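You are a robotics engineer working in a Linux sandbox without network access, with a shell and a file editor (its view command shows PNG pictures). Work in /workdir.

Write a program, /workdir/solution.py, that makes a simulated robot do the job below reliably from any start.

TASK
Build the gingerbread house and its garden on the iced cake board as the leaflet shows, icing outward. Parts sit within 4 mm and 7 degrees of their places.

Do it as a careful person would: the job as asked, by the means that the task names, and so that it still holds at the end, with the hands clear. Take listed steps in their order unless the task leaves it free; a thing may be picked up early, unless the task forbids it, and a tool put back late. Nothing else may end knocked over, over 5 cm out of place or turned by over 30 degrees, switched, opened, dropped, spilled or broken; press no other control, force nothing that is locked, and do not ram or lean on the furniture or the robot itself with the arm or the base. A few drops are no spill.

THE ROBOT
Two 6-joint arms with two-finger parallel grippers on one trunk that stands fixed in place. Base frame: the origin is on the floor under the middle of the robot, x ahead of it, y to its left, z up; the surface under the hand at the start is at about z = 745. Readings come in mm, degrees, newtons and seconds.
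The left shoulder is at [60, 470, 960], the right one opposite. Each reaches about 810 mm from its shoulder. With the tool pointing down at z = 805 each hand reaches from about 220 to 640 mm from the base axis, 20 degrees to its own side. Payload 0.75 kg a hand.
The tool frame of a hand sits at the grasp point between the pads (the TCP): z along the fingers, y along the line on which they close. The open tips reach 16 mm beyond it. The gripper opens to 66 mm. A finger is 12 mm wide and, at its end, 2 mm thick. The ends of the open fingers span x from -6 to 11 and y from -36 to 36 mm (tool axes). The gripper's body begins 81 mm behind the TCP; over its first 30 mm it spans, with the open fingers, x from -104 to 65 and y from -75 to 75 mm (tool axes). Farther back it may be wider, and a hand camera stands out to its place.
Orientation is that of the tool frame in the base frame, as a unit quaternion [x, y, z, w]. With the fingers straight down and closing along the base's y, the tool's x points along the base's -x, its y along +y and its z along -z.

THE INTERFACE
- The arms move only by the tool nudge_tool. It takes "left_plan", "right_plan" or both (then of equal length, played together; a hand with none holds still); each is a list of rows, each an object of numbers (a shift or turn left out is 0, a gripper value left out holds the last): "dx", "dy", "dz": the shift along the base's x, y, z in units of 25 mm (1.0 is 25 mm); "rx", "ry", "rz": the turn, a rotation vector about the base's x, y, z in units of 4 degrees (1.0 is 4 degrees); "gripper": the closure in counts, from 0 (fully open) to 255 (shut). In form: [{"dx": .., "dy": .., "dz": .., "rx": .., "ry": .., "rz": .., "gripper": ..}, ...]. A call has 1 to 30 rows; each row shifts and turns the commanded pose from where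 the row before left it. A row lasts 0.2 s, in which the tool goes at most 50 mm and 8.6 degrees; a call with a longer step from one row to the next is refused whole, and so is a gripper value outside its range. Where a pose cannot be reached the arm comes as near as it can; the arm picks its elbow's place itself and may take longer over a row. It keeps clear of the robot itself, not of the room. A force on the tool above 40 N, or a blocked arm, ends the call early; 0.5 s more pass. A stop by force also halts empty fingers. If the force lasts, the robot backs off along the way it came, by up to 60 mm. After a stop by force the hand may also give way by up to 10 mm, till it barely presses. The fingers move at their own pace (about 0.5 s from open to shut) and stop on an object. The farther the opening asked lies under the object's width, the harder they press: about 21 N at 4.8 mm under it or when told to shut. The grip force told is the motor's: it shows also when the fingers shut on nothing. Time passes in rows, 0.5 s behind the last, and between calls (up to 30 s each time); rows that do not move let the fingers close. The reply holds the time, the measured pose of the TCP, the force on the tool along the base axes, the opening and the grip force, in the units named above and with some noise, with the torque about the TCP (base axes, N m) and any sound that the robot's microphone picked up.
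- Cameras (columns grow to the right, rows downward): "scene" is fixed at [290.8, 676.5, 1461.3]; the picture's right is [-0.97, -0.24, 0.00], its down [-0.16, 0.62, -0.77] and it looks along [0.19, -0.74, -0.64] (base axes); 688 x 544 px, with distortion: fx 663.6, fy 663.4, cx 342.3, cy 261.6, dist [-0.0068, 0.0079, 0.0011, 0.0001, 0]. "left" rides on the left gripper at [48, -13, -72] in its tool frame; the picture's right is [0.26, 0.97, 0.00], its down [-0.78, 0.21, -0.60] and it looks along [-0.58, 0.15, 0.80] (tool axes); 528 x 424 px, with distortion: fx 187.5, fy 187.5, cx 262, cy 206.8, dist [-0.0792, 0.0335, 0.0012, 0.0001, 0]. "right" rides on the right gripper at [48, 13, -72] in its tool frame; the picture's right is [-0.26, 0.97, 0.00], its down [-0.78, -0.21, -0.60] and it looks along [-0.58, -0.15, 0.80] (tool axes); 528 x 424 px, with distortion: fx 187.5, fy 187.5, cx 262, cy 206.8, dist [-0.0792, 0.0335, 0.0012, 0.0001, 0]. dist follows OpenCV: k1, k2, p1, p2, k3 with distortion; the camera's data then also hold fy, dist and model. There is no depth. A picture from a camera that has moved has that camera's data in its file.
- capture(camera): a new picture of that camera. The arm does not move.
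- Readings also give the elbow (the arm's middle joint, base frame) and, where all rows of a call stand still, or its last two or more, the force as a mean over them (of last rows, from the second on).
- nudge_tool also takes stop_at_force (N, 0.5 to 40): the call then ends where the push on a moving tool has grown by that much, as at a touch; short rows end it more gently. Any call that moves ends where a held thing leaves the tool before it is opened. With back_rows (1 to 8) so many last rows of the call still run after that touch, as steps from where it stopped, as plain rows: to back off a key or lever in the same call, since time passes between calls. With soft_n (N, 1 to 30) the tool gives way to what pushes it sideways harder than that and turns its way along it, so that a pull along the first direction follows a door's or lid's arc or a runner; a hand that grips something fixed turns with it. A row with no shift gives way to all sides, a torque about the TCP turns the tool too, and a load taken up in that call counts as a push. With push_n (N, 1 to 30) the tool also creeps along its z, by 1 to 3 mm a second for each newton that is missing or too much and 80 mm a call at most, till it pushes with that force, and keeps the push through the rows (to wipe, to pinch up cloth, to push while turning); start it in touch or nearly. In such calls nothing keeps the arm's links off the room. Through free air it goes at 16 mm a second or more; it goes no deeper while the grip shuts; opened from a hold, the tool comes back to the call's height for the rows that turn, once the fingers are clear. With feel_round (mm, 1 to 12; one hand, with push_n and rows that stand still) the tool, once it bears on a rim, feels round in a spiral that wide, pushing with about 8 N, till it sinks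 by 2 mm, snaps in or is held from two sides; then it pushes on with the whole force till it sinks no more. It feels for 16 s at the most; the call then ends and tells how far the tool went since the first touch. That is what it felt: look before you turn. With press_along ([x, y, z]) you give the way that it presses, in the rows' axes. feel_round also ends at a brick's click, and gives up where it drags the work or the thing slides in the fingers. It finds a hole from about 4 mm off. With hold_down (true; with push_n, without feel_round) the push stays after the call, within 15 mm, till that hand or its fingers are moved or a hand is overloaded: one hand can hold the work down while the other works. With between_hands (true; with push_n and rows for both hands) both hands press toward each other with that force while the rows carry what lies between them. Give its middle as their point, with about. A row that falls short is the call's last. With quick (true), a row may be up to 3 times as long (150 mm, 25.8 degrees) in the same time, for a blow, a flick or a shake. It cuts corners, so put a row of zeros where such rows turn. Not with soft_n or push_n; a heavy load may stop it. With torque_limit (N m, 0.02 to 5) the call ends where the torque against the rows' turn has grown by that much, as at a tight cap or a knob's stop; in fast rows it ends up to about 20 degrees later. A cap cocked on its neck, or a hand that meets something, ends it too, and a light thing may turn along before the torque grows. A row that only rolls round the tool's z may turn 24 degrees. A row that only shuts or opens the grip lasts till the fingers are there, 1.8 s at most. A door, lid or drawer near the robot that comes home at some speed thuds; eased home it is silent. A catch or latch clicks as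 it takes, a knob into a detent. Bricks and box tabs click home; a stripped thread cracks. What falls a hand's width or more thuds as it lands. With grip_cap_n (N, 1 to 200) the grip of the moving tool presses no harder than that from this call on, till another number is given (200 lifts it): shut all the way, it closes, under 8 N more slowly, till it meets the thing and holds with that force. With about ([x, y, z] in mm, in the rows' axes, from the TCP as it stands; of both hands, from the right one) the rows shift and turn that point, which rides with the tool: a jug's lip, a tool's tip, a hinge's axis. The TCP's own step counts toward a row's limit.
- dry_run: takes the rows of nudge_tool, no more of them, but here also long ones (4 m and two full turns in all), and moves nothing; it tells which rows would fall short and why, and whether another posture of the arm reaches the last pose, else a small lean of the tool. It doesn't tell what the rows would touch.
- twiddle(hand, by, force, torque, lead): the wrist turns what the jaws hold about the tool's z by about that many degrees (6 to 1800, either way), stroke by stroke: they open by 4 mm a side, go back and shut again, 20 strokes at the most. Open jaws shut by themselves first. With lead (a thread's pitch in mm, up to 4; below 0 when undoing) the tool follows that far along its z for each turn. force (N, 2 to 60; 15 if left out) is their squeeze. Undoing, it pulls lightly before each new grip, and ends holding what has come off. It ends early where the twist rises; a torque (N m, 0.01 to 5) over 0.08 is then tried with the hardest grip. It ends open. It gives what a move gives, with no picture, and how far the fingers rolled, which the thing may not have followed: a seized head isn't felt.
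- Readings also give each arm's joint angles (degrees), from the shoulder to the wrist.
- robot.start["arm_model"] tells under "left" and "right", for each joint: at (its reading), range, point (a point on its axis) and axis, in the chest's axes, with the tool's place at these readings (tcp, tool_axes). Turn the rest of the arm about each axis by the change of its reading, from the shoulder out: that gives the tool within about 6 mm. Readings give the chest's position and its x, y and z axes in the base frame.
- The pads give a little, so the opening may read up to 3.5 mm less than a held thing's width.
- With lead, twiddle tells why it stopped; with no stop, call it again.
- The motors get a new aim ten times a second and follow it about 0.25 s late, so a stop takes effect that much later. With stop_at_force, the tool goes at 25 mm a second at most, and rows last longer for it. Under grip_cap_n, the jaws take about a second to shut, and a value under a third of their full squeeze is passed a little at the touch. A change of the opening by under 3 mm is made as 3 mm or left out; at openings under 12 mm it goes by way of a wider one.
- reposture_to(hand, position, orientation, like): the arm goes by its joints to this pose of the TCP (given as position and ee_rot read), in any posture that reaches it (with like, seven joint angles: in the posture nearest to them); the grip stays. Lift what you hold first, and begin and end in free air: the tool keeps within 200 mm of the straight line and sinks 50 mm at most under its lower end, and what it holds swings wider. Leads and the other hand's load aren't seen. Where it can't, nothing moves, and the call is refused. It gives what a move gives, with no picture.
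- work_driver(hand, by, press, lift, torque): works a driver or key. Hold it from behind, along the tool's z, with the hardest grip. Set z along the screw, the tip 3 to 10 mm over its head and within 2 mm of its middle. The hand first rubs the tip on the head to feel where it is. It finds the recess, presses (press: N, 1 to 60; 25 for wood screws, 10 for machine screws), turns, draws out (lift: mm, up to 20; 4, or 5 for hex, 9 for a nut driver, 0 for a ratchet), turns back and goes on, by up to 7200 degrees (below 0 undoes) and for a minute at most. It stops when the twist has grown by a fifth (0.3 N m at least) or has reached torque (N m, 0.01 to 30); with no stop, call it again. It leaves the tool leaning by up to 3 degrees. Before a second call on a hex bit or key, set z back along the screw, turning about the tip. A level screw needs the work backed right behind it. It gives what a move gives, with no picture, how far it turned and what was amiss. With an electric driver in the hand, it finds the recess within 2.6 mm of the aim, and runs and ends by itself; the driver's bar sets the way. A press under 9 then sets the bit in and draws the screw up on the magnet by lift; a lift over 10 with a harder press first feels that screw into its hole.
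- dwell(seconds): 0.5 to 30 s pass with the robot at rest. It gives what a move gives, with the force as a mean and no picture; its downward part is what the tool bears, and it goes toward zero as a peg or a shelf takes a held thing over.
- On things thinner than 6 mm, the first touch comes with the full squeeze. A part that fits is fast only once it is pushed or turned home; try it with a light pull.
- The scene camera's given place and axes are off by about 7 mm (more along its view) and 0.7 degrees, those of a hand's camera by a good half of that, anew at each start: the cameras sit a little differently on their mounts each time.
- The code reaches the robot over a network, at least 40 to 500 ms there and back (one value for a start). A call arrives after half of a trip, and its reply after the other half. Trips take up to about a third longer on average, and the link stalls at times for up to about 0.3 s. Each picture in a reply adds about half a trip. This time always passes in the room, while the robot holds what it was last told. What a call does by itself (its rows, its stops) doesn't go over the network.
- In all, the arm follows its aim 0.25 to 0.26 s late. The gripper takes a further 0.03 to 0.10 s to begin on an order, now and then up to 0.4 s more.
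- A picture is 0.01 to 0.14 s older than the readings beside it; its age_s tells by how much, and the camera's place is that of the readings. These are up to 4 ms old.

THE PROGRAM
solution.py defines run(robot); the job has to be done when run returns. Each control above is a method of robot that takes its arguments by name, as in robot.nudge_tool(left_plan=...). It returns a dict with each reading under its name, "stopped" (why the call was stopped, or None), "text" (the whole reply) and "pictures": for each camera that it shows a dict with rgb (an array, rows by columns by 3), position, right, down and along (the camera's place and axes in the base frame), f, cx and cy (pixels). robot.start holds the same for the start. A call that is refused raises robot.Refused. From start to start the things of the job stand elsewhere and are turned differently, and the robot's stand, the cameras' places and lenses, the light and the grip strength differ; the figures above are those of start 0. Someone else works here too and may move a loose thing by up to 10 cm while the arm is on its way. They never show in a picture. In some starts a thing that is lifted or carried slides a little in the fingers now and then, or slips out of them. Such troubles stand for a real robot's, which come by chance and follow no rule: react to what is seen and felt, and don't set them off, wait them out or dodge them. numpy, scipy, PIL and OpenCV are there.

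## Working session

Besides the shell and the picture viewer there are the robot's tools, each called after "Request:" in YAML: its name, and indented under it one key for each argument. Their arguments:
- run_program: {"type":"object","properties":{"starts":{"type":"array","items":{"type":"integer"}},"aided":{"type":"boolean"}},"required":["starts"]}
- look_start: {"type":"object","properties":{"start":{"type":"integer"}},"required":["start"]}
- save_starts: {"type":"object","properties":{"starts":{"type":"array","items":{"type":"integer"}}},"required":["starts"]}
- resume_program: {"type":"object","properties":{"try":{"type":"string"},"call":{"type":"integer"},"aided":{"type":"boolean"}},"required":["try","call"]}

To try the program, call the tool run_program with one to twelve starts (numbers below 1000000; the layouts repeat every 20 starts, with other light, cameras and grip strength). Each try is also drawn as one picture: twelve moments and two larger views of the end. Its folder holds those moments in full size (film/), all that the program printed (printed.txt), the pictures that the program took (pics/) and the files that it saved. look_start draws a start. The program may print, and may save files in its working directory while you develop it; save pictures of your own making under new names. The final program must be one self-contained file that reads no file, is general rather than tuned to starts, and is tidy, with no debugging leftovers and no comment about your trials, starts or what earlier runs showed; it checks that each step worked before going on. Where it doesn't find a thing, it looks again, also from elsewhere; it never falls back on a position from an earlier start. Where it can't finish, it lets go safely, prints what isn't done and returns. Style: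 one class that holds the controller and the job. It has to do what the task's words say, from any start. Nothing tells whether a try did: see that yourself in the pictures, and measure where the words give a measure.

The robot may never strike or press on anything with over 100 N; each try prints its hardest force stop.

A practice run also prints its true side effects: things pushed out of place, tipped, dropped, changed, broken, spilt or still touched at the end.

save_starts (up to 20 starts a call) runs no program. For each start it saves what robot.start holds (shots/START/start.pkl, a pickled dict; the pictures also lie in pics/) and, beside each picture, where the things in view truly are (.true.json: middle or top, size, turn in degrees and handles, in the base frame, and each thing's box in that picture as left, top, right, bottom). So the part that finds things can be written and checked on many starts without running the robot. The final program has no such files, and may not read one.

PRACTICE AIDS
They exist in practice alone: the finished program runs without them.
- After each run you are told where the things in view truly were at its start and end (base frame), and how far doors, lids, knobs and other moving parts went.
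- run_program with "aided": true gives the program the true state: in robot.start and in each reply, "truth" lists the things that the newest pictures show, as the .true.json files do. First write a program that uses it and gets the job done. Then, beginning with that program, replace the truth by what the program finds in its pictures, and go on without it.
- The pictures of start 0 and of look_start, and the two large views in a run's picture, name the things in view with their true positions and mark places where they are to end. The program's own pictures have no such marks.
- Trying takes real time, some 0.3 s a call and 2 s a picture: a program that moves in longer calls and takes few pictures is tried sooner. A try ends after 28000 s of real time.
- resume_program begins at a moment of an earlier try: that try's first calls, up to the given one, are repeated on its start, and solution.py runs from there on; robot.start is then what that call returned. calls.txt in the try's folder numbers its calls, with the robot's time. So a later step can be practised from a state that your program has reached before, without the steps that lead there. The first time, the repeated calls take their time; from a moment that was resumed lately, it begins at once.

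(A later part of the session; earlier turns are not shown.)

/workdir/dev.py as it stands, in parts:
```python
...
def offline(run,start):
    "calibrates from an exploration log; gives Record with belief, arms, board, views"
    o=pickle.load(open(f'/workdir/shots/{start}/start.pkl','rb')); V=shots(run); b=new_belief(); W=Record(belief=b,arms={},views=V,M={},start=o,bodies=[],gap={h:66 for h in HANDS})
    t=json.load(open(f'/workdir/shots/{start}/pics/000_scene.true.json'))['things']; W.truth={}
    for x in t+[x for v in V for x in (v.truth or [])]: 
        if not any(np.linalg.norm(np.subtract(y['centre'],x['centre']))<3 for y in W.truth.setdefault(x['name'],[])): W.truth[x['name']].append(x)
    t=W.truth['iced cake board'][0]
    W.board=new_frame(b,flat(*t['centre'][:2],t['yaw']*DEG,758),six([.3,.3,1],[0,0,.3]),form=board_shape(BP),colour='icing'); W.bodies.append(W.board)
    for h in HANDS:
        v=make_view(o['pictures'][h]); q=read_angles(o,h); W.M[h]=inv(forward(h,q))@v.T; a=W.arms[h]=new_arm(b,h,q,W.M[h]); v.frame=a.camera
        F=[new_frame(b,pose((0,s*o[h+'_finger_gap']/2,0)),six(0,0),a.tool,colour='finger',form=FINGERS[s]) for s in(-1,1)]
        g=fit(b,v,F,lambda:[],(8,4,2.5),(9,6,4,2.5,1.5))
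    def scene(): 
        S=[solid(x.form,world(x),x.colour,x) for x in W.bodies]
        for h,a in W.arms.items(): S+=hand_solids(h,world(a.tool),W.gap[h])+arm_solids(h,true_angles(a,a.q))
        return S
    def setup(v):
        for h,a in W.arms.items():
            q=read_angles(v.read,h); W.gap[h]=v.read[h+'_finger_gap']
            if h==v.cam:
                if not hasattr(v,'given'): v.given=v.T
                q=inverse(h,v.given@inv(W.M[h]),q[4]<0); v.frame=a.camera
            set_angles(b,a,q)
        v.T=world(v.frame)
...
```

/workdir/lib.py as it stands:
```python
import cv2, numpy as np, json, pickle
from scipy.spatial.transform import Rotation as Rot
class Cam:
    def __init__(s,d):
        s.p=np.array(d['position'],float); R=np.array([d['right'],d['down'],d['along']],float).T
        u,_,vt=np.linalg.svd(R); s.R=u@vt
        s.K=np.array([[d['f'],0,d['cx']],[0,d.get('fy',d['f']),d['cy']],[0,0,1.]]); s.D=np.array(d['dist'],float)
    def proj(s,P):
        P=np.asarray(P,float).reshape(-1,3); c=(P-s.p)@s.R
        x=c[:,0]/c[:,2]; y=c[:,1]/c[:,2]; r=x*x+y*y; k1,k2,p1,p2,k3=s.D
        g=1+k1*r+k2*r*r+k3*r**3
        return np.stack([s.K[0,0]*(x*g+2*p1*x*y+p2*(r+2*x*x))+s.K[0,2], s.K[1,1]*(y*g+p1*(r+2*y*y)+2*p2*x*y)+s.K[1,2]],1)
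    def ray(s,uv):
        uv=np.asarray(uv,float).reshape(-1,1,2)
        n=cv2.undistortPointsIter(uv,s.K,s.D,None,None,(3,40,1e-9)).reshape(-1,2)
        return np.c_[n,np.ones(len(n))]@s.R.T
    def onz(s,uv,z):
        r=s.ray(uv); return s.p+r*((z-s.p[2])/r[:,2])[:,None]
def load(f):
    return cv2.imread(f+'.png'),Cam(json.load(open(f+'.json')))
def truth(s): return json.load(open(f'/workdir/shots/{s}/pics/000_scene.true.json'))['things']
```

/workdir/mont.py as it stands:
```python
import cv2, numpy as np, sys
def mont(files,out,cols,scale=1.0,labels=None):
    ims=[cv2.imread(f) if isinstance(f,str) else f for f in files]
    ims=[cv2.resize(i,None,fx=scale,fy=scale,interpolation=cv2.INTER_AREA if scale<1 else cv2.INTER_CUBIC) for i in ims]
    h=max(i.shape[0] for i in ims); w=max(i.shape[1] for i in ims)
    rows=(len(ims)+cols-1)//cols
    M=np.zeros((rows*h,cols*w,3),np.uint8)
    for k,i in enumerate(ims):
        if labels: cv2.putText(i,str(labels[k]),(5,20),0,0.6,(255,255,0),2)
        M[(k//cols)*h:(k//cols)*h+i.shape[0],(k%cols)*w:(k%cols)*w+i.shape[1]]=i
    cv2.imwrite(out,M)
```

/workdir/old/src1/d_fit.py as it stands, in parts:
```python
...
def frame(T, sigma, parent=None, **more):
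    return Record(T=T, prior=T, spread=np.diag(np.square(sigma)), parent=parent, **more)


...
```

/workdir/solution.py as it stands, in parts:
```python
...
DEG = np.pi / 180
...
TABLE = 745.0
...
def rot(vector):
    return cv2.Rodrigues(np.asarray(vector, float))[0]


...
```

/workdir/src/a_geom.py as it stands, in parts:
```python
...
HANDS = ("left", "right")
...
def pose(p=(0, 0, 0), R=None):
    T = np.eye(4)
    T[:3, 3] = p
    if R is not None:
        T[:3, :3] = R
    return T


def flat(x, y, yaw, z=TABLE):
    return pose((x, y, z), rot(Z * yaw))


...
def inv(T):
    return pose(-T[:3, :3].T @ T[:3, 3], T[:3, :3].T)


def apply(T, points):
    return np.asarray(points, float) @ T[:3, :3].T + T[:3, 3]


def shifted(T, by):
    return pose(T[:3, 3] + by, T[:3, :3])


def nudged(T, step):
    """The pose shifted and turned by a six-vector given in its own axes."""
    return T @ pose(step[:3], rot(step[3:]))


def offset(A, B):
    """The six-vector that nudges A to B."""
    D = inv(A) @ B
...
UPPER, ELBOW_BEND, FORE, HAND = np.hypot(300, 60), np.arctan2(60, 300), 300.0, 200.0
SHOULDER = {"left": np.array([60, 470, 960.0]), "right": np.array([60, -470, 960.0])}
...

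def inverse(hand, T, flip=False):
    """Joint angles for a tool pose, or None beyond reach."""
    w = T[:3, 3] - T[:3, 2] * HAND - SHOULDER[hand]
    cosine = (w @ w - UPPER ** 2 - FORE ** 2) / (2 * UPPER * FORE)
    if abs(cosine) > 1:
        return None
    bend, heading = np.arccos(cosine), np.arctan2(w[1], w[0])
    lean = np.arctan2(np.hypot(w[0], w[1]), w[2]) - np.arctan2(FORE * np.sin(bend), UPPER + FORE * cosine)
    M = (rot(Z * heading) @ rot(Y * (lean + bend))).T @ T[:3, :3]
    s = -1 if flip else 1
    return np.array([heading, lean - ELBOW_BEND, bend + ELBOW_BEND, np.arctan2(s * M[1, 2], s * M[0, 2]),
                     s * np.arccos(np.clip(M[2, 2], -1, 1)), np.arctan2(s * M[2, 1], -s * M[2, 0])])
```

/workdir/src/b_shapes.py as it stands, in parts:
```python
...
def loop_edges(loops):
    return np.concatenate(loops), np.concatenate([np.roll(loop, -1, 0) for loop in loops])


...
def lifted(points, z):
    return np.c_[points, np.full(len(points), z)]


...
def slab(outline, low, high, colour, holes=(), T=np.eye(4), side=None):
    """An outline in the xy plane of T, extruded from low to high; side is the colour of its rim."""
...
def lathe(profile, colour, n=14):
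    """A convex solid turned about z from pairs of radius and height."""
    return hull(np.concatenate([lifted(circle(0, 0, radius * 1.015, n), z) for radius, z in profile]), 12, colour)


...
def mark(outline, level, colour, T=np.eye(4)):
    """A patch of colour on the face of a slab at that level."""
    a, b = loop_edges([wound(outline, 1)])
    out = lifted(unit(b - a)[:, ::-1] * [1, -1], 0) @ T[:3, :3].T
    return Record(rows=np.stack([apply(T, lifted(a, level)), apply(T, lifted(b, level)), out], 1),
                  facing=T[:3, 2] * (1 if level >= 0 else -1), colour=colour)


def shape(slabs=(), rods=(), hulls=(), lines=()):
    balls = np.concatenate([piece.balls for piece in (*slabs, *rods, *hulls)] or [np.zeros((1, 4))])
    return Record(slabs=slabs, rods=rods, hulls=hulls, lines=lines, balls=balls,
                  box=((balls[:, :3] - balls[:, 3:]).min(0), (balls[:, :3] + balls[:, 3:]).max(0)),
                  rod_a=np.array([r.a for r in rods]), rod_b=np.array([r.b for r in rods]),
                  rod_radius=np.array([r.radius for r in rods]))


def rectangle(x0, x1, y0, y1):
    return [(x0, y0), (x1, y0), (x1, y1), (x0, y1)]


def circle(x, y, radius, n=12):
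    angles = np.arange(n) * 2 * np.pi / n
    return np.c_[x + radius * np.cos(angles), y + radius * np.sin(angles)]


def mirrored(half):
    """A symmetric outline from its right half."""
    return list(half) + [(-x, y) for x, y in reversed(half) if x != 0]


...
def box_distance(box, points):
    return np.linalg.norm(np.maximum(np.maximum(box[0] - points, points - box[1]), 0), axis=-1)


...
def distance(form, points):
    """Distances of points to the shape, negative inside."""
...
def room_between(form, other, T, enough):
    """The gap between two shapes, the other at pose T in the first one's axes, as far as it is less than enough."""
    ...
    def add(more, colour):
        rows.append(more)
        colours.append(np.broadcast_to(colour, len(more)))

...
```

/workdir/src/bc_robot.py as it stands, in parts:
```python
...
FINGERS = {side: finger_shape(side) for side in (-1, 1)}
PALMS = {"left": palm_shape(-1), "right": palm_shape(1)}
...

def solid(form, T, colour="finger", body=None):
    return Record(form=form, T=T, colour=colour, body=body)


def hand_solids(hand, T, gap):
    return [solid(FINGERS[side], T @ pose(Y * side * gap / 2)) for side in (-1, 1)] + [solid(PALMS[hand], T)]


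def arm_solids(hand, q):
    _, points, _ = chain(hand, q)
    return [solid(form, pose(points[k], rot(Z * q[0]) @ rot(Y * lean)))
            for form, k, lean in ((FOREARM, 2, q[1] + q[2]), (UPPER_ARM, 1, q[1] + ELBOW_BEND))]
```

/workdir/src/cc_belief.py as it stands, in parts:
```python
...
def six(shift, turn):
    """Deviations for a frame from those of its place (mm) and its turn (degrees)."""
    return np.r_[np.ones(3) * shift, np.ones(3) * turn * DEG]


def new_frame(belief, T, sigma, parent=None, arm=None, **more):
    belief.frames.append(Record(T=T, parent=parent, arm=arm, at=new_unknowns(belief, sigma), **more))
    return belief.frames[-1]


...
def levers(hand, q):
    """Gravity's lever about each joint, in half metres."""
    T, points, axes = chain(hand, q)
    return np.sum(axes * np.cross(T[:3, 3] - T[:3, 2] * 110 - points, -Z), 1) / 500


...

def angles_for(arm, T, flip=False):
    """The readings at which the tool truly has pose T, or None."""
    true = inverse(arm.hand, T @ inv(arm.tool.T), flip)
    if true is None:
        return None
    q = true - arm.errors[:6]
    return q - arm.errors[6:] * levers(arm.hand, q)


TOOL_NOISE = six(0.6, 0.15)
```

```bash
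cd /workdir; cp src/bb_parts.py old/bb_param.py
cat > src/bb_parts.py <<'E'
# ---------------------------------------------------------------- the kit
# A colour is a mean and a deviation of redness, blueness and brightness, and how the first two go with the others.

COLOURS = {
    "icing": ((0.2, -0.2, 5.25), (0.07, 0.05, 0.17), (-0.2, 0)),
    "rim": ((1.1, -0.1, 3.6), (0.3, 0.13, 0.3), (0, 0)),
    "pink": ((0.95, -0.12, 4.6), (0.2, 0.1, 0.3), (-0.5, 0)),
    "green": ((-0.15, -0.67, 4.4), (0.13, 0.2, 0.42), (0, 0)),
    "yellow": ((0.35, -1.1, 4.75), (0.11, 0.33, 0.33), (0, 0)),
    "hole": ((0.5, -0.25, 3.5), (0.35, 0.2, 0.5), (0, 0)),
    "finger": ((0.28, -0.17, 3.6), (0.15, 0.1, 0.36), (0, 0)),
    "ginger": ((0.75, -0.7, 4.2), (0.1, 0.15, 0.35), (0, 0)),
    "door": ((1.45, -0.45, 3.9), (0.22, 0.15, 0.3), (0, 0)),
    "wood": ((0.4, -0.46, 4.8), (0.07, 0.08, 0.36), (-0.17, -0.4)),
    "white": ((0.25, -0.22, 5.1), (0.07, 0.07, 0.22), (-0.2, 0)),
    "red": ((1.5, -0.05, 4.2), (0.27, 0.1, 0.35), (0, 0)),
    "table": ((0.08, -0.07, 5.0), (0.06, 0.05, 0.3), (0, 0)),
}

# The board's frame is the middle of its top, with the rings toward -y. A cookie stands on its origin with x along its
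# foot and its icing toward -y. A sweet's axis is its z.
BOARD_TOP = 758.0
UPRIGHT = pose(R=rot(X * 90 * DEG))


def board_shape():
    rods = []
    for s, t in itertools.product((-1, 1), (-1, 1)):
        rods.append(rod((s * 46 + t * 6.95, 3.3, 3), (s * 46 + t * 6.95, 60.7, 3), 3.6, "pink"))
        rods.append(rod((s * 46 - 4.9, 32 + t * 64.9, 2.8), (s * 46 + 4.9, 32 + t * 64.9, 2.8), 3.5, "pink"))
        rods.append(rod((s * 115 + t * 33.5, -25, 2.2), (s * 115 + t * 33.5, -15, 2.2), 3.4, "green"))
        rods += [rod((s * 115 + t * 14.2, y, 2.2), (s * 115 + t * 24.9, y, 2.2), 3.4, "green") for y in (-26.9, -13.1)]
    for x, colour in ((-70, "pink"), (0, "yellow"), (70, "green")):
        rods += [rod(a, b, 2.65, colour, False) for a, b in zip(*loop_edges([lifted(circle(x, -84, 15.4, 14), 2.6)]))]
    return shape([slab(rectangle(-155, 155, -108, 108), TABLE - BOARD_TOP, 0, "icing", side="rim")], rods,
                 lines=[mark(circle(x, -48, 2.4), 0, "hole") for x in (-40, 40)])


def cookie(half, colour, holes=(), patches=()):
    return shape([slab(mirrored(half), -3.5, 3.5, colour, holes, UPRIGHT)],
                 lines=[mark(patch, 4, patch_colour, UPRIGHT) for patch, patch_colour in patches])


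def slot(x, mouth, end, chamfer=2.0):
    lip = mouth + np.sign(end - mouth) * chamfer
    return [(x - 4.2 - chamfer, mouth), (x - 4.2, lip), (x - 4.2, end), (x + 4.2, end), (x + 4.2, lip), (x + 4.2 + chamfer, mouth)]


def gable(patch, colour):
    peg = [(56.7, 0), (56.7, 8.5), (53.6, 13), (47.2, 13), (44.1, 8.5), (44.1, 0)]
    peg = [((down + out) / 2 ** 0.5, 128 + (out - down) / 2 ** 0.5) for down, out in peg]
    return cookie(slot(46, 0, 30.5) + [(64, 0), (64, 64)] + peg + [(0, 128)], "ginger", patches=[(patch, colour)])


def holder(width, length, height, slots):
    top = [corner for y in reversed(slots) for corner in slot(y, height, 8, 0)[4:0:-1]]
    profile = [(length / 2, 0), (length / 2, height)] + top + [(-length / 2, height), (-length / 2, 0)]
    return shape([slab(profile, -width / 2, width / 2, "wood", T=pose(R=np.array([Y, Z, X]).T))])


def gumdrop(colour):
    return shape(hulls=[lathe([(11.4, 0), (11.6, 8), (9.7, 18), (7.2, 21.2), (3, 23)], colour)])


TIERS = [(30, 0), (30, 5.5), (17.3, 27.8), (23.4, 27.8), (12.1, 46.5), (16.3, 46.5)]
PANEL_SLOTS, TREE_SLOTS = (np.arange(6) - 2.5) * 52, (np.arange(4) - 1.5) * 50
BOARD = board_shape()
WALL = cookie([(61, 0), (61, 58)] + slot(44.5, 58, 29)[::-1], "ginger",
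              patches=[(rectangle(s * 8.8, s * 28.6, 18.7, 43), "yellow") for s in (-1, 1)])
DOOR_GABLE = gable(list(circle(0, 34.7, 14, 16)[:9]) + [(-14, 2), (14, 2)], "door")
WINDOW_GABLE = gable(circle(0, 43.7, 15, 16), "green")
ROOF = cookie([(64, 0), (64, 100)], "ginger", [rectangle(s * 39.6, s * 49.2, 42.1, 58.1) for s in (-1, 1)])
GREEN_TREE = cookie(TIERS + [(6.7, 70)] + slot(0, 70, 35, 1.6)[:2:-1], "green")
WHITE_TREE = cookie(slot(0, 0, 36)[3:] + TIERS + [(8.7, 63.6), (10, 63.6), (0, 86)], "white")
STICK = shape(hulls=[lathe([(6, -60), (6, 60)], "stripes")])
LOLLIPOP = shape(rods=[rod((0, 0, 0.9), (0, 0, -0.9), 11, "red"), rod((0, 0, -10), (0, 0, -49.5), 2.2, "white")])
PANEL_RACK, TREE_RACK = holder(110, 296, 26, PANEL_SLOTS), holder(70, 186, 17, TREE_SLOTS)
CANDY_BOARD = shape([slab(rectangle(-45, 45, -125, 125), 0, 14.3, "wood")])
LEAFLET = shape([slab(rectangle(-210, 210, 0, 322), -2, 2, "white", T=pose(R=rot(X * 55 * DEG)))])


def on_board(x, y, yaw=0, z=0):
    return flat(x, y, yaw * DEG, z)


def roof_place(side):
    return on_board(0, 32, side * 90, 128) @ pose(R=rot(X * -45 * DEG)) @ pose((0, -3.5, -101))


def kind(form, colour, width, centre, way=Z, clear=0.0, engage=0.0, drop=0.0, grip=200):
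    """A kind of part. It comes to its place against way: it is free above clear, is guided below engage, and is let go
    at drop above its seat. It is gripped across width, with a force of grip at the most."""
    return Record(form=form, colour=colour, width=width, centre=np.array(centre, float), way=way, clear=clear, engage=engage,
                  drop=drop, grip=grip)


KINDS = {
    "wall": kind(WALL, "ginger", 7, (0, 0, 28), clear=7, engage=7),
    "door gable": kind(DOOR_GABLE, "ginger", 7, (0, 0, 52), clear=58, engage=30),
    "window gable": kind(WINDOW_GABLE, "ginger", 7, (0, 0, 52), clear=58, engage=30),
    "roof": kind(ROOF, "ginger", 7, (0, 0, 50), -Y, clear=13, engage=13, drop=1),
    "stick": kind(STICK, "stripes", 12, (0, 0, 0), Y, clear=4, engage=4, drop=3),
    "green tree": kind(GREEN_TREE, "green", 7, (0, 0, 24), clear=6, engage=6),
    "white tree": kind(WHITE_TREE, "white", 7, (0, 0, 30), clear=70, engage=35),
    "lollipop": kind(LOLLIPOP, "red", 22, (0, 0, 0), clear=12, engage=12),
    "red gumdrop": kind(gumdrop("red"), "red", 23, (0, 0, 10), clear=6, engage=6, grip=5),
    "yellow gumdrop": kind(gumdrop("yellow"), "yellow", 23, (0, 0, 10), clear=6, engage=6, grip=5),
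    "green gumdrop": kind(gumdrop("green"), "green", 23, (0, 0, 10), clear=6, engage=6, grip=5),
}

# The leaflet's steps: the kind of part and its places on the board.
STEPS = [
    ("wall", [on_board(s * 46, 32, s * 90) for s in (-1, 1)]),
    ("door gable", [on_board(0, 32 - 44.5)]),
    ("window gable", [on_board(0, 32 + 44.5, 180)]),
    ("roof", [roof_place(s) for s in (-1, 1)]),
    ("stick", [on_board(0, 32, 0, 134) @ UPRIGHT]),
    ("green tree", [on_board(s * 115, -20) for s in (-1, 1)]),
    ("white tree", [on_board(s * 115, -20, 90) for s in (-1, 1)]),
    ("lollipop", [on_board(s * 40, -48, 0, 40) for s in (-1, 1)]),
    ("red gumdrop", [on_board(-70, -84)]),
    ("yellow gumdrop", [on_board(0, -84)]),
    ("green gumdrop", [on_board(70, -84)]),
]

# What the holders bring: the kind of part and its pose on the holder.
HOLDERS = {
    "panel rack": (PANEL_RACK, [(name, pose((0, y, 8))) for name, y in
                                zip(("wall", "wall", "door gable", "window gable", "roof", "roof"), PANEL_SLOTS)]),
    "tree rack": (TREE_RACK, [(name, pose((0, y, 8))) for name, y in
                              zip(("green tree", "green tree", "white tree", "white tree"), TREE_SLOTS)]),
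    "candy board": (CANDY_BOARD, [("stick", pose((-25, 51.5, 23)) @ UPRIGHT)]),
}


E
python - <<'E'
import sys; sys.path.insert(0,'/workdir')
from dev import *
from lib import truth
for s in range(20):
    T=[]
    for c in('scene','left','right'): T+=json.load(open(f'/workdir/shots/{s}/pics/000_{c}.true.json'))['things']
    d={}
    for t in T: d.setdefault(t['name'],{})[tuple(t['centre'])]=t
    b=list(d['iced cake board'].values())[0]
    f=lambda n:' '.join('(%d,%d%s)'%(*t['centre'][:2],',%d'%t['yaw'] if 'gum' not in n else '') for t in d.get(n,{}).values())
    print(s,f('iced cake board'),'L',f('lollipop'),'G',f('red gumdrop'),f('yellow gumdrop'),f('green gumdrop'),'S',f('peppermint stick'),'D',f('door gable'),'leaf',f('gingerbread house leaflet'),[k for k in d if not any(w in k for w in('ginger','gable','tree','gum','lolli','stick','board','holder'))])
E
```

```text
0 (506,-51,-4) L (364,-512,-170) (420,-574,172) G (350,-268) (314,-418)  S (564,-395,-90) D (531,252,-78) leaf  []
1 (452,55,-180) L (295,-132,52) (636,-200,77) G (619,-388) (302,-336)  S (508,-296,-88) D (491,367,-90) leaf  []
2 (513,-57,-99) L (318,-386,14) (642,-271,-6) G (313,-229) (582,-533)  S (540,-381,-79) D (533,265,-97) leaf  []
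3 (488,-112,-90) L (692,-272,169) (393,-575,11) G (308,-324) (298,-439)  S (514,-445,-90) D (405,222,-98) leaf  []
4 (448,34,86) L (317,-506,-118) (338,-298,114) G (275,-362) (448,-167)  S (612,-370,-105) D (420,292,-94) leaf  []
5 (452,86,-167) L (724,-302,-52) (300,-113,41) G (518,-486) (426,-238)  S (457,-315,-85) D (442,322,-84) leaf  []
6 (434,-19,8) L (715,-187,-1) (324,-257,-23) G (316,-478) (327,-189)  S (513,-351,-86) D (400,242,-71) leaf  []
7 (502,-19,-30) L (655,-249,115) (623,-561,-164) G (393,-513) (305,-351)  S (564,-395,-90) D (447,253,-85) leaf  []
8 (534,25,91) L (374,0,-37) (656,-179,5) G (431,-431) (531,-428)  S (498,-298,-89) D (507,314,-96) leaf  []
9 (431,-3,2) L (551,-175,-134) (337,-477,-152) G (409,-164) (300,-279)  S (486,-352,-91) D (443,272,-95) leaf  []
10 (482,63,-178) L (516,-97,77) (632,-457,-53) G (341,-469) (599,-90)  S (546,-334,-87) D (486,321,-97) leaf  []
11 (503,12,-87) L (684,-467,32) (664,-54,-28) G (315,-189) (350,-99)  S (543,-349,-96) D (459,302,-64) leaf  []
12 (444,-25,104) L (597,-320,108) (339,-515,80) G (529,-514) (303,-337)  S (520,-396,-89) D (464,255,-93) leaf  []
13 (429,-84,169) L (361,-255,94) (610,-567,12) G (620,-463) (289,-515)  S (508,-430,-83) D (440,207,-83) leaf  []
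14 (582,-45,88) L (338,-202,-159) (340,-468,-4) G (678,-254) (435,-110)  S (580,-350,-91) D (460,306,-70) leaf  []
15 (531,-94,90) L (324,-174,78) (473,-526,-68) G (633,-283) (279,-124)  S (514,-395,-90) D (402,218,-110) leaf  []
16 (480,22,164) L (349,-194,-133) (331,-284,-168) G (654,-222) (328,-358)  S (571,-279,-89) D (465,309,-69) leaf  []
17 (484,46,-122) L (696,-324,-80) (325,-194,-99) G (365,-419) (414,-183)  S (553,-303,-86) D (558,364,-103) leaf  []
18 (510,-134,-88) L (673,-283,-49) (657,-175,12) G (588,-573) (318,-367)  S (560,-448,-88) D (467,173,-102) leaf  []
19 (447,30,108) L (696,-416,120) (555,-489,103) G (374,-488) (608,-272)  S (514,-345,-90) D (431,318,-82) leaf  []
```

```bash
cd /workdir; python - <<'E'
s=open('src/a_geom.py').read()
a=s.index("def inverse(hand")
s=s[:a]+'''def inverse(hand, T):
    """Joint angles for tool poses; beyond reach the arm comes out straight."""
    w = T[..., :3, 3] - T[..., :3, 2] * HAND - SHOULDER[hand]
    bend = np.arccos(np.clip((np.sum(w * w, -1) - UPPER ** 2 - FORE ** 2) / (2 * UPPER * FORE), -1, 1))
    heading = np.arctan2(w[..., 1], w[..., 0])
    lean = np.arctan2(np.hypot(w[..., 0], w[..., 1]), w[..., 2]) - np.arctan2(FORE * np.sin(bend), UPPER + FORE * np.cos(bend))
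    c, s, cp, sp = np.cos(heading), np.sin(heading), np.cos(lean + bend), np.sin(lean + bend)
    M = np.moveaxis(np.array([[c * cp, s * cp, -sp], [-s, c, 0 * c], [c * sp, s * sp, cp]]), (0, 1), (-2, -1)) @ T[..., :3, :3]
    return np.stack([heading, lean - ELBOW_BEND, bend + ELBOW_BEND, np.arctan2(M[..., 1, 2], M[..., 0, 2]),
                     np.arccos(np.clip(M[..., 2, 2], -1, 1)), np.arctan2(M[..., 2, 1], -M[..., 2, 0])], -1)


def leeway(q):
    """How far joint angles lie within the ranges that keep the arm bent and its wrist off the singular pose."""
    return np.minimum(q - DEG * np.array([-150, -100, 24, -165, 11, -171]), DEG * np.array([150, 67, 160, 165, 122, 171]) - q)


'''
s=s.replace('''def shifted(T, by):
    return pose(T[:3, 3] + by, T[:3, :3])''','''def shifted(T, by):
    T = T.copy()
    T[..., :3, 3] += by
    return T


def poses(p, y, z):
    """Poses from rows of origins and of y and z axes."""
    T = np.tile(np.eye(4), (len(z), 1, 1))
    T[:, :3, 0], T[:, :3, 1], T[:, :3, 2], T[:, :3, 3] = np.cross(y, z), y, z, p
    return T''')
open('src/a_geom.py','w').write(s)
s=open('src/cc_belief.py').read()
a=s.index("def angles_for("); b=s.index("TOOL_NOISE = ")
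s=s[:a]+'''def angles_for(arm, T):
    """The readings at which the tool truly has pose T."""
    q = inverse(arm.hand, T @ inv(arm.tool.T)) - arm.errors[:6]
    return q - arm.errors[6:] * levers(arm.hand, q)


'''
s=s.replace("def new_frame(","TOOL_NOISE = six(0.7, 0.15)\n\n\ndef new_frame(")
open('src/cc_belief.py','w').write(s)
s=open('src/b_shapes.py').read()
s=s.replace('''    return Record(slabs=slabs, rods=rods, hulls=hulls, lines=lines, balls=balls,
                  box=((balls[:, :3] - balls[:, 3:]).min(0), (balls[:, :3] + balls[:, 3:]).max(0)),
''','''    box = np.array([(balls[:, :3] - balls[:, 3:]).min(0), (balls[:, :3] + balls[:, 3:]).max(0)])
    return Record(slabs=slabs, rods=rods, hulls=hulls, lines=lines, balls=balls, box=box, middle=box.mean(0),
                  radius=np.max(np.linalg.norm(balls[:, :3] - box.mean(0), axis=1) + balls[:, 3]),
''')
open('src/b_shapes.py','w').write(s)
s=open('src/bc_robot.py').read()
s=s.replace('''def solid(form, T, colour="finger", body=None):
    return Record(form=form, T=T, colour=colour, body=body)''','''def solid(form, T, colour="finger", body=None, margin=0.0):
    """A shape at a pose; margin is the gap that it is to keep when it moves."""
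    return Record(form=form, T=T, colour=colour, body=body, margin=margin)''')
s=s.replace("[solid(FINGERS[side], T @ pose(Y * side * gap / 2)) for side in (-1, 1)] + [solid(PALMS[hand], T)]","[solid(FINGERS[side], T @ pose(Y * side * gap / 2), margin=1) for side in (-1, 1)] + [solid(PALMS[hand], T, margin=5)]")
s=s.replace("rot(Y * lean)))\n","rot(Y * lean)), margin=10)\n")
open('src/bc_robot.py','w').write(s)
E
sed -i 's/q=inverse(h,v.given@inv(W.M\[h\]),q\[4\]<0)/q=inverse(h,v.given@inv(W.M[h]))/; s/form=board_shape(BP)/form=BOARD/' dev.py
cat > src/f_plan.py <<'E'
# ---------------------------------------------------------------- planning
# A grasp is the tool's pose in the part's frame. An option is a grasp by one hand at one pose of the part.

PINCH = np.array([4.3, 0, 11.0])  # the middle of the finger tips' contact, in the tool's frame
PLAY = 9.0  # how much wider than a part the fingers open
HANDOVER_COST = 2.5


def crowd(solids):
    return Record(solids=solids, Ti=np.array([inv(s.T) for s in solids]).reshape(-1, 4, 4),
                  boxes=np.array([s.form.box for s in solids]).reshape(-1, 2, 3).transpose(1, 0, 2))


def slack(movers, things, enough=4.0):
    """By how much the movers keep more than their margins from the table and the things, up to enough."""
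    least = enough
    for mover in movers:
        form = mover.form
        least = min(least, np.min(form.balls[:, :3] @ mover.T[2, :3] - form.balls[:, 3]) + mover.T[2, 3] - TABLE - mover.margin)
        T = things.Ti @ mover.T
        rough = box_distance(things.boxes, T[:, :3, :3] @ form.middle + T[:, :3, 3]) - form.radius - mover.margin
        for k in np.argsort(rough):
            if least < -12 or rough[k] >= least:
                break
            least = room_between(things.solids[k].form, form, T[k], least + mover.margin) - mover.margin
    return least


def strain(arm, tools):
    """What it costs an arm to take tool poses: nothing at ease, and infinitely much out of reach."""
    spare = leeway(inverse(arm.hand, tools) - arm.errors[:6]) / DEG
    cost = np.sum(np.square(np.maximum(1 - spare / [10, 8, 22, 25, 22, 12], 0)) * [1, 1, 2.5, 1, 2, 1], -1)
    return np.where(spare.min(-1) > 0, cost, np.inf)


def sample_grasps(kind, rng, count=2500):
    """Random grasps of a kind of part: their poses, the widths that they grip, their depths and their own costs."""
    form = kind.form
    n = count * 12 if form.slabs else count
    angle, spin, sense = rng.uniform(-np.pi, np.pi, (3, n))
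    width, cost = np.full(n, float(kind.width)), np.zeros(n)
    if form.slabs:
        across, along = np.outer(np.sign(sense), Y), np.outer(np.sin(angle), X) - np.outer(np.cos(angle), Z)
        touch = rng.uniform(*form.box, (n, 3)) * [1, 0, 1]
    else:
        across = np.outer(np.cos(spin), X) + np.outer(np.sin(spin), Y)
        if form is STICK:
            angle = np.sign(angle) * np.pi / 2 + sense / 3.3
        along = np.cross(across, Z) * np.sin(angle)[:, None] - np.outer(np.cos(angle), Z)
        if form is STICK:
            touch = np.outer(rng.uniform(-40, 40, n), Z) - along * 1.5
        elif form is LOLLIPOP:
            stem = (sense > 1) & (np.abs(np.cos(angle)) < 0.65)
            touch = np.where(stem[:, None], np.outer(rng.uniform(-30, -23, n), Z), along)
            width[stem], cost[stem] = 4.4, 0.5
        else:
            touch = kind.centre + along * 0.5 + Z
            cost = np.square(angle / 1.2)
    G = poses(touch, across, along) @ pose(-PINCH)
    depth = np.full(n, kind.width / 2 + 5.0)
    if form.slabs:
        def within(x, z):
            return distance(form, G[:, :3, :3] @ (x, 0, z) + G[:, :3, 3]) < -1
        keep = np.flatnonzero(within(4, 15) & ~within(4, -40))
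        G = G[keep]
        keep = np.flatnonzero(within(-1, 15) & within(9, 15) & within(4, 5))[:count]
        G, width = G[keep], width[keep]
        inner = np.array([within(x, z) for z in range(-35, 6, 5) for x in (0.2 * z - 4, 12 - 0.2 * z)])
        depth = 55 - 5 * (np.argmax(np.r_[inner, np.ones((1, len(G)))], 0) // 2)
        cost = 0.15 * np.sum(~inner[-6:], 0) + depth / 100
    elif form is STICK:
        depth = 6 / np.abs(np.sin(angle)) + 8
    lever = G[:, :3, :3] @ PINCH + G[:, :3, 3] - kind.centre
    return Record(G=G, width=width, depth=depth, lever=lever, cost=cost + np.linalg.norm(lever, axis=1) / 120)


def symmetries(kind):
    """The turns of a part that leave it as it is."""
    if kind.form.slabs:
        return np.array([flat(0, 0, angle, 0) for angle in ((0,) if kind.colour == "ginger" else (0, np.pi))])
    spins = np.array([flat(0, 0, angle, 0) for angle in np.arange(30) * 12 * DEG])
    return np.r_[spins, spins @ pose(R=rot(X * np.pi))] if kind.form is STICK else spins


def backed(tool, by):
    return shifted(tool, -tool[..., :3, 2] * np.asarray(by)[..., None])


def options(arm, kind, grasps, T, way, rise, turns=np.eye(4)[None]):
    """The grasps that an arm can reach on a part at pose T and rise along way from there, cheapest first."""
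    tools = (T @ turns)[:, None] @ grasps.G
    cost = np.max([strain(arm, t) for t in (tools, shifted(tools, way * rise), backed(tools, grasps.depth + 14))], 0)
    levers_ = grasps.lever @ (T @ turns)[:, :3, :3].transpose(0, 2, 1)
    cost = cost + grasps.cost + 0.8 * (1 + tools[..., 2, 2]) + np.linalg.norm(np.cross(levers_, way), axis=-1) / 70
    if not kind.form.slabs and kind.form is not LOLLIPOP:
        cost = np.where(np.abs(tools[..., 2, 1]) < 0.3, cost + 6 * np.abs(tools[..., 2, 1]), np.inf)
    return Record(arm=arm, kind=kind, grasps=grasps, T=T @ turns, way=way, rise=rise, tools=tools, cost=cost, checked={})


def clearance_cost(offer, turn, g, things):
    """What the nearness of other things adds to the cost of an option."""
    if (turn, g) not in offer.checked:
        hand, grasps, tool = offer.arm.hand, offer.grasps, offer.tools[turn, g]
        wide, back = grasps.width[g] + PLAY, grasps.depth[g] + 14
        least = 4.0
        for T, gap in ((tool, wide), (backed(tool, back), wide), (backed(tool, back / 2), wide),
                       (shifted(tool, offer.way * offer.rise), grasps.width[g]), (shifted(tool, offer.way * offer.rise / 2), grasps.width[g])):
            least = slack(hand_solids(hand, T, gap) + arm_solids(hand, inverse(hand, T))[:1], things, least)
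            if least < 0:
                break
        if least >= 0:
            least = min(least, room_between(PALMS[hand], offer.kind.form, inv(grasps.G[g]), 10) - 6)
        offer.checked[turn, g] = np.square(1 - least / 4) * 1.2 if least >= 0 else np.inf
    return offer.checked[turn, g]


def option(offer, turn, g, cost):
    grasps = offer.grasps
    return Record(hand=offer.arm.hand, G=grasps.G[g], width=grasps.width[g], depth=grasps.depth[g], T=offer.T[turn], cost=cost)


def free_options(offer, things, rng, wanted=25, trials=260):
    """A varied choice of an offer's options that touch nothing, cheapest first."""
    found, cost = [], offer.cost.ravel()
    usable = np.flatnonzero(np.isfinite(cost))
    usable = usable[np.argsort(cost[usable] - 0.35 * rng.gumbel(size=len(usable)))]
    ranks = np.unique(np.round(np.geomspace(1, len(usable) + 40, trials * 2)[trials:] - np.sqrt(len(usable) + 40)).astype(int))
    for k in usable[ranks[ranks < len(usable)]]:
        turn, g = np.unravel_index(k, offer.cost.shape)
        total = cost[k] + clearance_cost(offer, turn, g, things)
        if np.isfinite(total):
            found.append(option(offer, turn, g, total))
            if len(found) == wanted:
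                break
    return sorted(found, key=lambda o: o.cost)


def direct_options(take, give, things, rng, trials=220):
    """The cheapest pair of options found that take and give a part with one grasp, or None."""
    cost = (take.cost + give.cost).ravel()
    usable = np.flatnonzero(np.isfinite(cost))
    usable = usable[np.argsort(cost[usable] - 0.1 * rng.gumbel(size=len(usable)))]
    ranks = np.unique(np.round(np.geomspace(1, len(usable) + 40, trials * 2)[trials:] - np.sqrt(len(usable) + 40)).astype(int))
    best, least = None, np.inf
    for k in usable[ranks[ranks < len(usable)]]:
        turn, g = np.unravel_index(k, give.cost.shape)
        if cost[k] < least - 0.1 and np.isfinite(clearance_cost(give, turn, g, things)):
            total = cost[k] + clearance_cost(give, turn, g, things) + clearance_cost(take, 0, g, things)
            if total < least:
                least, best = total, [option(take, 0, g, 0), option(give, turn, g, total)]
    return best


def hands_fit(first, second):
    """Whether the second hand can take a part that the first one holds, and the first one can leave it then."""
    tips = [apply(o.G, PINCH) for o in (first, second)]
    if first.G[:3, 2] @ second.G[:3, 2] > 0.6 or np.linalg.norm(tips[0] - tips[1]) < 16:
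        return False
    for still, mover in ((first, second), (second, first)):
        things = crowd(hand_solids(still.hand, still.G, still.width + PLAY))
        for back in (0, mover.depth + 14):
            if slack(hand_solids(mover.hand, backed(mover.G, back), mover.width + PLAY), things, 6) < 6:
                return False
    return True


def meeting_pose(arms, first, second, things, rng, count=3000):
    """A pose of the part in free air at which both hands have their grasps with ease, or None."""
    T = np.tile(np.eye(4), (count, 1, 1))
    T[:, :3, :3] = Rotation.random(count, random_state=rng).as_matrix()
    T[:, :3, 3] = rng.uniform((340, -90, 960), (450, 90, 1040), (count, 3)) - T[:, :3, :3] @ apply(second.G, PINCH)
    cost = 0
    for o in (first, second):
        cost = cost + strain(arms[o.hand], T @ o.G) + strain(arms[o.hand], backed(T @ o.G, o.depth + 45)) + (1 + (T @ o.G)[:, 2, 2]) ** 2
    for k in np.argsort(cost)[:12]:
        if np.isfinite(cost[k]):
            hands = [hand_solids(o.hand, T[k] @ o.G, 66) for o in (first, second)]
            limbs = [arm_solids(o.hand, inverse(o.hand, T[k] @ o.G)) for o in (first, second)]
            if min(slack(sum(hands + limbs, []), things, 25), slack(limbs[0], crowd(limbs[1] + hands[1]), 25),
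                   slack(limbs[1], crowd(hands[0]), 25)) >= 25:
                return T[k]
    return None


def relay_options(arms, kind, takes, gives, things, rng):
    """The cheapest chain of options found that passes a part from hand to hand, once or twice, or None."""
    def link(first, second):
        if hands_fit(first, second):
            return meeting_pose(arms, first, second, things, rng)
        return None

    pairs = sorted(itertools.product(takes, gives), key=lambda p: p[0].cost + p[1].cost + HANDOVER_COST * (p[0].hand == p[1].hand))
    grasps, tried = sample_grasps(kind, rng, 400), 0
    for first, last in pairs[:500]:
        chain_ = [first, last]
        if first.hand == last.hand:
            tried += 1
            if tried > 6:
                continue
            other = HANDS[first.hand == "left"]
            facing = np.maximum(grasps.G[:, :3, 2] @ first.G[:3, 2], grasps.G[:, :3, 2] @ last.G[:3, 2])
            middles = (Record(hand=other, G=grasps.G[g], width=grasps.width[g], depth=grasps.depth[g])
                       for g in np.argsort(grasps.cost + 3 * np.maximum(facing, -0.1))[:40])
            chain_.insert(1, next((m for m in middles if hands_fit(first, m) and hands_fit(m, last)
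                                   and room_between(PALMS[other], kind.form, inv(m.G), 10) > 6), None))
            if chain_[1] is None:
                continue
        meetings = [link(a, b) for a, b in zip(chain_, chain_[1:])]
        if all(T is not None for T in meetings):
            chain_ = [first] + [Record(**vars(o), meeting=T) for o, T in zip(chain_[1:], meetings)]
            chain_[-1].cost += first.cost + HANDOVER_COST * len(meetings)
            return chain_
    return None


E
cat > t12.py <<'E'
from dev import *
import time
NAME={'gingerbread wall':'wall','door gable':'door gable','window gable':'window gable','gingerbread roof panel':'roof','green tree cookie':'green tree','white tree cookie':'white tree','peppermint stick':'stick','lollipop':'lollipop','red gumdrop':'red gumdrop','yellow gumdrop':'yellow gumdrop','green gumdrop':'green gumdrop'}
def truth_pose(k,t):
    c=np.array(t['centre'],float); y=t['yaw']*DEG
    if k=='stick': return flat(c[0],c[1],y,c[2])@UPRIGHT
    if k=='lollipop': return flat(c[0],c[1],y,c[2])@pose(R=rot(X*t['tilt']*DEG))@pose(Z*20)
    return flat(c[0],c[1],y,745 if 'gum' in k else 753)
def layout(s):
    d={}
    for c in('scene','left','right'):
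        for t in json.load(open(f'/workdir/shots/{s}/pics/000_{c}.true.json'))['things']: d.setdefault(t['name'],{})[tuple(t['centre'])]=t
    b=list(d['iced cake board'].values())[0]; B=flat(*b['centre'][:2],b['yaw']*DEG,758)
    parts=[Record(name=k,T=truth_pose(k,t)) for n,k in NAME.items() for _,t in sorted(d.get(n,{}).items())]
    fixed=[solid(BOARD,B)]
    for hn,(form,items) in HOLDERS.items():
        p=[p for p in parts if p.name==items[0][0]][0]; fixed.append(solid(form,p.T@inv(items[0][1])))
    far=max(apply(B,BOARD.balls[:,:3])[:,0].max()+15,650); fixed.append(solid(LEAFLET,flat(far,B[1,3]-40,-90*DEG)))
    return B,parts,fixed
def tilt(o,T): return np.arccos(-(T@o.G)[2,2])/DEG
if __name__=='__main__':
  for s in map(int,sys.argv[1:]):
    B,parts,fixed=layout(s); rng=np.random.default_rng(0); arms={h:Record(hand=h,errors=np.zeros(12)) for h in HANDS}; out=[]; t0=time.time(); done=set()
    if not any(p.name=='green gumdrop' for p in parts): parts.append(Record(name='green gumdrop',T=flat(250,-400,0)))
    for name,places in STEPS:
        kind=KINDS[name]
        for place in sorted(places,key=lambda P:-min(np.linalg.norm((B@P)[:3,3]-SHOULDER[h]) for h in HANDS)):
            p=[p for p in parts if p.name==name and id(p) not in done][0]; done.add(id(p))
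            things=crowd(fixed+[solid(KINDS[x.name].form,x.T) for x in parts if x is not p]); g=sample_grasps(kind,rng); way=(B@place)[:3,:3]@kind.way
            T=shifted(B@place,way*kind.drop)
            take={h:options(arms[h],kind,g,p.T,Z,32) for h in HANDS}; give={h:options(arms[h],kind,g,T,way,kind.clear+12,symmetries(kind)) for h in HANDS}
            plans=[direct_options(take[h],give[h],things,rng) for h in HANDS]; plans=[x for x in plans if x]; nt=ng=''
            if not plans or min(x[-1].cost for x in plans)>5.5:
                tk=sum((free_options(take[h],things,rng) for h in HANDS),[]); gv=sum((free_options(give[h],things,rng) for h in HANDS),[]); nt,ng=len(tk),len(gv)
                r=relay_options(arms,kind,tk,gv,things,rng)
                if r: plans.append(r)
            if plans:
                c=min(plans,key=lambda x:x[-1].cost); hs=''.join(o.hand[0] for o in c) if hasattr(c[-1],'meeting') else c[0].hand[0]
                out.append('%s:%s%.0f/%.0f'%(name[:2],hs.upper(),c[-1].cost,tilt(c[-1],c[-1].T)))
            else: out.append(f'{name[:2]}:FAIL({nt},{ng})')
            p.T=B@place
    print(s,'%.0fs'%(time.time()-t0),' '.join(out),flush=True)
E
export OMP_NUM_THREADS=1 OPENBLAS_NUM_THREADS=1; (timeout 550 python t12.py 0 1 2 3 4 5 6 7 8 9 > o1.txt 2>&1 &  timeout 550 python t12.py 14 11 12 13 10 15 16 17 18 19 > o2.txt 2>&1; wait); cat o1.txt o2.txt
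```

```text
0 9s wa:FAIL(25,28) wa:L1/18 do:L2/54 wi:FAIL(25,50) ro:FAIL(25,50) ro:L7/64 st:R3/16 gr:FAIL(25,0) gr:R1/4 wh:FAIL(25,0) wh:R4/20 lo:R0/39 lo:R1/42 re:FAIL(25,0) ye:FAIL(25,0) gr:FAIL(25,0)
1 11s wa:L1/19 wa:L1/26 do:L1/10 wi:L1/30 ro:L2/45 ro:L6/55 st:R1/22 gr:FAIL(25,0) gr:R1/24 wh:FAIL(25,25) wh:R3/16 lo:FAIL(36,25) lo:FAIL(0,25) re:FAIL(25,0) ye:FAIL(25,0) gr:FAIL(25,0)
2 10s wa:L2/56 wa:FAIL(25,25) do:L2/53 wi:FAIL(25,25) ro:FAIL(0,27) ro:FAIL(0,10) st:R3/17 gr:FAIL(25,25) gr:R1/12 wh:FAIL(25,25) wh:R2/19 lo:R1/42 lo:R1/51 re:FAIL(25,0) ye:FAIL(25,0) gr:FAIL(25,0)
3 10s wa:R3/45 wa:FAIL(50,25) do:L2/59 wi:FAIL(27,25) ro:FAIL(25,25) ro:L5/62 st:R1/10 gr:FAIL(25,25) gr:R1/14 wh:R3/24 wh:R3/12 lo:R0/49 lo:FAIL(0,50) re:FAIL(25,0) ye:FAIL(25,0) gr:FAIL(25,0)
4 10s wa:L1/7 wa:L1/19 do:L1/12 wi:L1/5 ro:L2/45 ro:FAIL(25,6) st:R1/35 gr:R1/4 gr:FAIL(25,25) wh:R2/13 wh:FAIL(25,3) lo:FAIL(21,0) lo:FAIL(21,0) re:FAIL(25,0) ye:FAIL(25,0) gr:FAIL(25,0)
5 11s wa:L1/13 wa:L1/16 do:L1/0 wi:L2/28 ro:L2/45 ro:L5/53 st:R2/50 gr:FAIL(25,0) gr:R1/19 wh:FAIL(25,25) wh:FAIL(0,28) lo:FAIL(39,25) lo:FAIL(21,18) re:FAIL(25,0) ye:FAIL(13,0) gr:FAIL(25,0)
6 11s wa:L1/13 wa:L1/15 do:L2/36 wi:L1/5 ro:L2/45 ro:L5/57 st:R1/15 gr:FAIL(25,0) gr:R1/19 wh:FAIL(25,0) wh:R2/29 lo:R1/75 lo:FAIL(0,25) re:FAIL(25,0) ye:FAIL(27,0) gr:FAIL(25,0)
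7 11s wa:FAIL(25,25) wa:L1/31 do:L2/30 wi:L2/23 ro:L1/45 ro:FAIL(25,3) st:R3/18 gr:FAIL(25,0) gr:R2/9 wh:R2/21 wh:R2/19 lo:R0/48 lo:FAIL(18,25) re:FAIL(25,0) ye:FAIL(25,0) gr:FAIL(25,0)
8 11s wa:L2/42 wa:L1/22 do:L2/40 wi:L2/31 ro:L2/45 ro:FAIL(0,12) st:R3/37 gr:R1/22 gr:FAIL(25,25) wh:R3/17 wh:FAIL(25,5) lo:FAIL(24,0) lo:FAIL(0,0) re:FAIL(25,0) ye:FAIL(25,0) gr:FAIL(25,0)
9 11s wa:L1/13 wa:L1/19 do:L2/25 wi:L1/1 ro:L2/45 ro:L5/61 st:R1/15 gr:FAIL(25,0) gr:R1/13 wh:R3/36 wh:R2/11 lo:R1/64 lo:R0/52 re:FAIL(25,0) ye:FAIL(25,0) gr:FAIL(25,0)
14 10s wa:L2/37 wa:FAIL(25,25) do:FAIL(25,25) wi:L2/47 ro:FAIL(25,33) ro:L6/65 st:R3/23 gr:FAIL(25,0) gr:R1/23 wh:FAIL(25,0) wh:R2/19 lo:FAIL(31,0) lo:FAIL(19,0) re:FAIL(25,0) ye:FAIL(47,0) gr:FAIL(25,0)
11 13s wa:L6/57 wa:L1/26 do:L2/26 wi:FAIL(25,25) ro:L2/46 ro:FAIL(25,9) st:R2/47 gr:R1/4 gr:FAIL(25,25) wh:R3/12 wh:FAIL(25,25) lo:FAIL(0,50) lo:FAIL(15,50) re:FAIL(42,0) ye:FAIL(50,0) gr:FAIL(25,0)
12 12s wa:L1/2 wa:FAIL(25,25) do:L1/29 wi:L1/14 ro:FAIL(25,27) ro:L5/55 st:R0/11 gr:R1/1 gr:FAIL(25,25) wh:FAIL(25,4) wh:FAIL(25,7) lo:FAIL(17,0) lo:FAIL(12,0) re:FAIL(25,0) ye:FAIL(25,0) gr:FAIL(25,0)
13 13s wa:FAIL(50,25) wa:L1/29 do:L2/29 wi:FAIL(25,25) ro:L2/46 ro:FAIL(25,9) st:R1/21 gr:FAIL(25,0) gr:R1/3 wh:R3/12 wh:R3/18 lo:FAIL(7,25) lo:FAIL(25,25) re:FAIL(25,0) ye:FAIL(25,0) gr:FAIL(25,0)
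10 11s wa:L1/24 wa:L1/21 do:L1/17 wi:L2/38 ro:L2/45 ro:FAIL(0,4) st:R3/53 gr:FAIL(25,0) gr:R1/37 wh:FAIL(25,25) wh:R2/21 lo:FAIL(9,25) lo:FAIL(25,25) re:FAIL(25,0) ye:FAIL(25,0) gr:FAIL(25,0)
15 11s wa:L3/49 wa:FAIL(31,25) do:FAIL(50,25) wi:L2/50 ro:R6/63 ro:L5/63 st:R1/21 gr:FAIL(25,25) gr:R1/3 wh:FAIL(25,0) wh:FAIL(25,5) lo:FAIL(21,0) lo:FAIL(25,0) re:FAIL(25,0) ye:FAIL(50,0) gr:FAIL(25,0)
16 10s wa:FAIL(25,25) wa:L1/18 do:L1/17 wi:L2/35 ro:L1/45 ro:L7/89 st:R1/12 gr:FAIL(25,0) gr:FAIL(25,25) wh:FAIL(25,0) wh:R2/13 lo:FAIL(24,25) lo:L1/33 re:FAIL(25,0) ye:FAIL(25,0) gr:FAIL(25,0)
17 12s wa:L1/26 wa:L1/15 do:L2/26 wi:FAIL(25,25) ro:FAIL(0,50) ro:FAIL(0,4) st:FAIL(25,25) gr:FAIL(25,25) gr:R1/9 wh:FAIL(25,20) wh:R2/25 lo:R0/43 lo:FAIL(10,25) re:FAIL(25,0) ye:FAIL(25,0) gr:FAIL(25,0)
18 12s wa:R3/43 wa:FAIL(50,25) do:R3/62 wi:FAIL(32,25) ro:FAIL(25,25) ro:FAIL(0,4) st:R1/20 gr:FAIL(25,25) gr:R1/2 wh:R2/29 wh:R2/21 lo:FAIL(0,50) lo:FAIL(0,25) re:FAIL(25,0) ye:FAIL(25,0) gr:FAIL(25,0)
19 9s wa:L2/34 wa:L1/23 do:L1/33 wi:L1/10 ro:L1/45 ro:FAIL(25,8) st:R0/14 gr:R1/13 gr:FAIL(25,25) wh:R3/14 wh:FAIL(25,17) lo:FAIL(25,0) lo:FAIL(16,5) re:FAIL(25,0) ye:FAIL(25,0) gr:FAIL(25,0)
```

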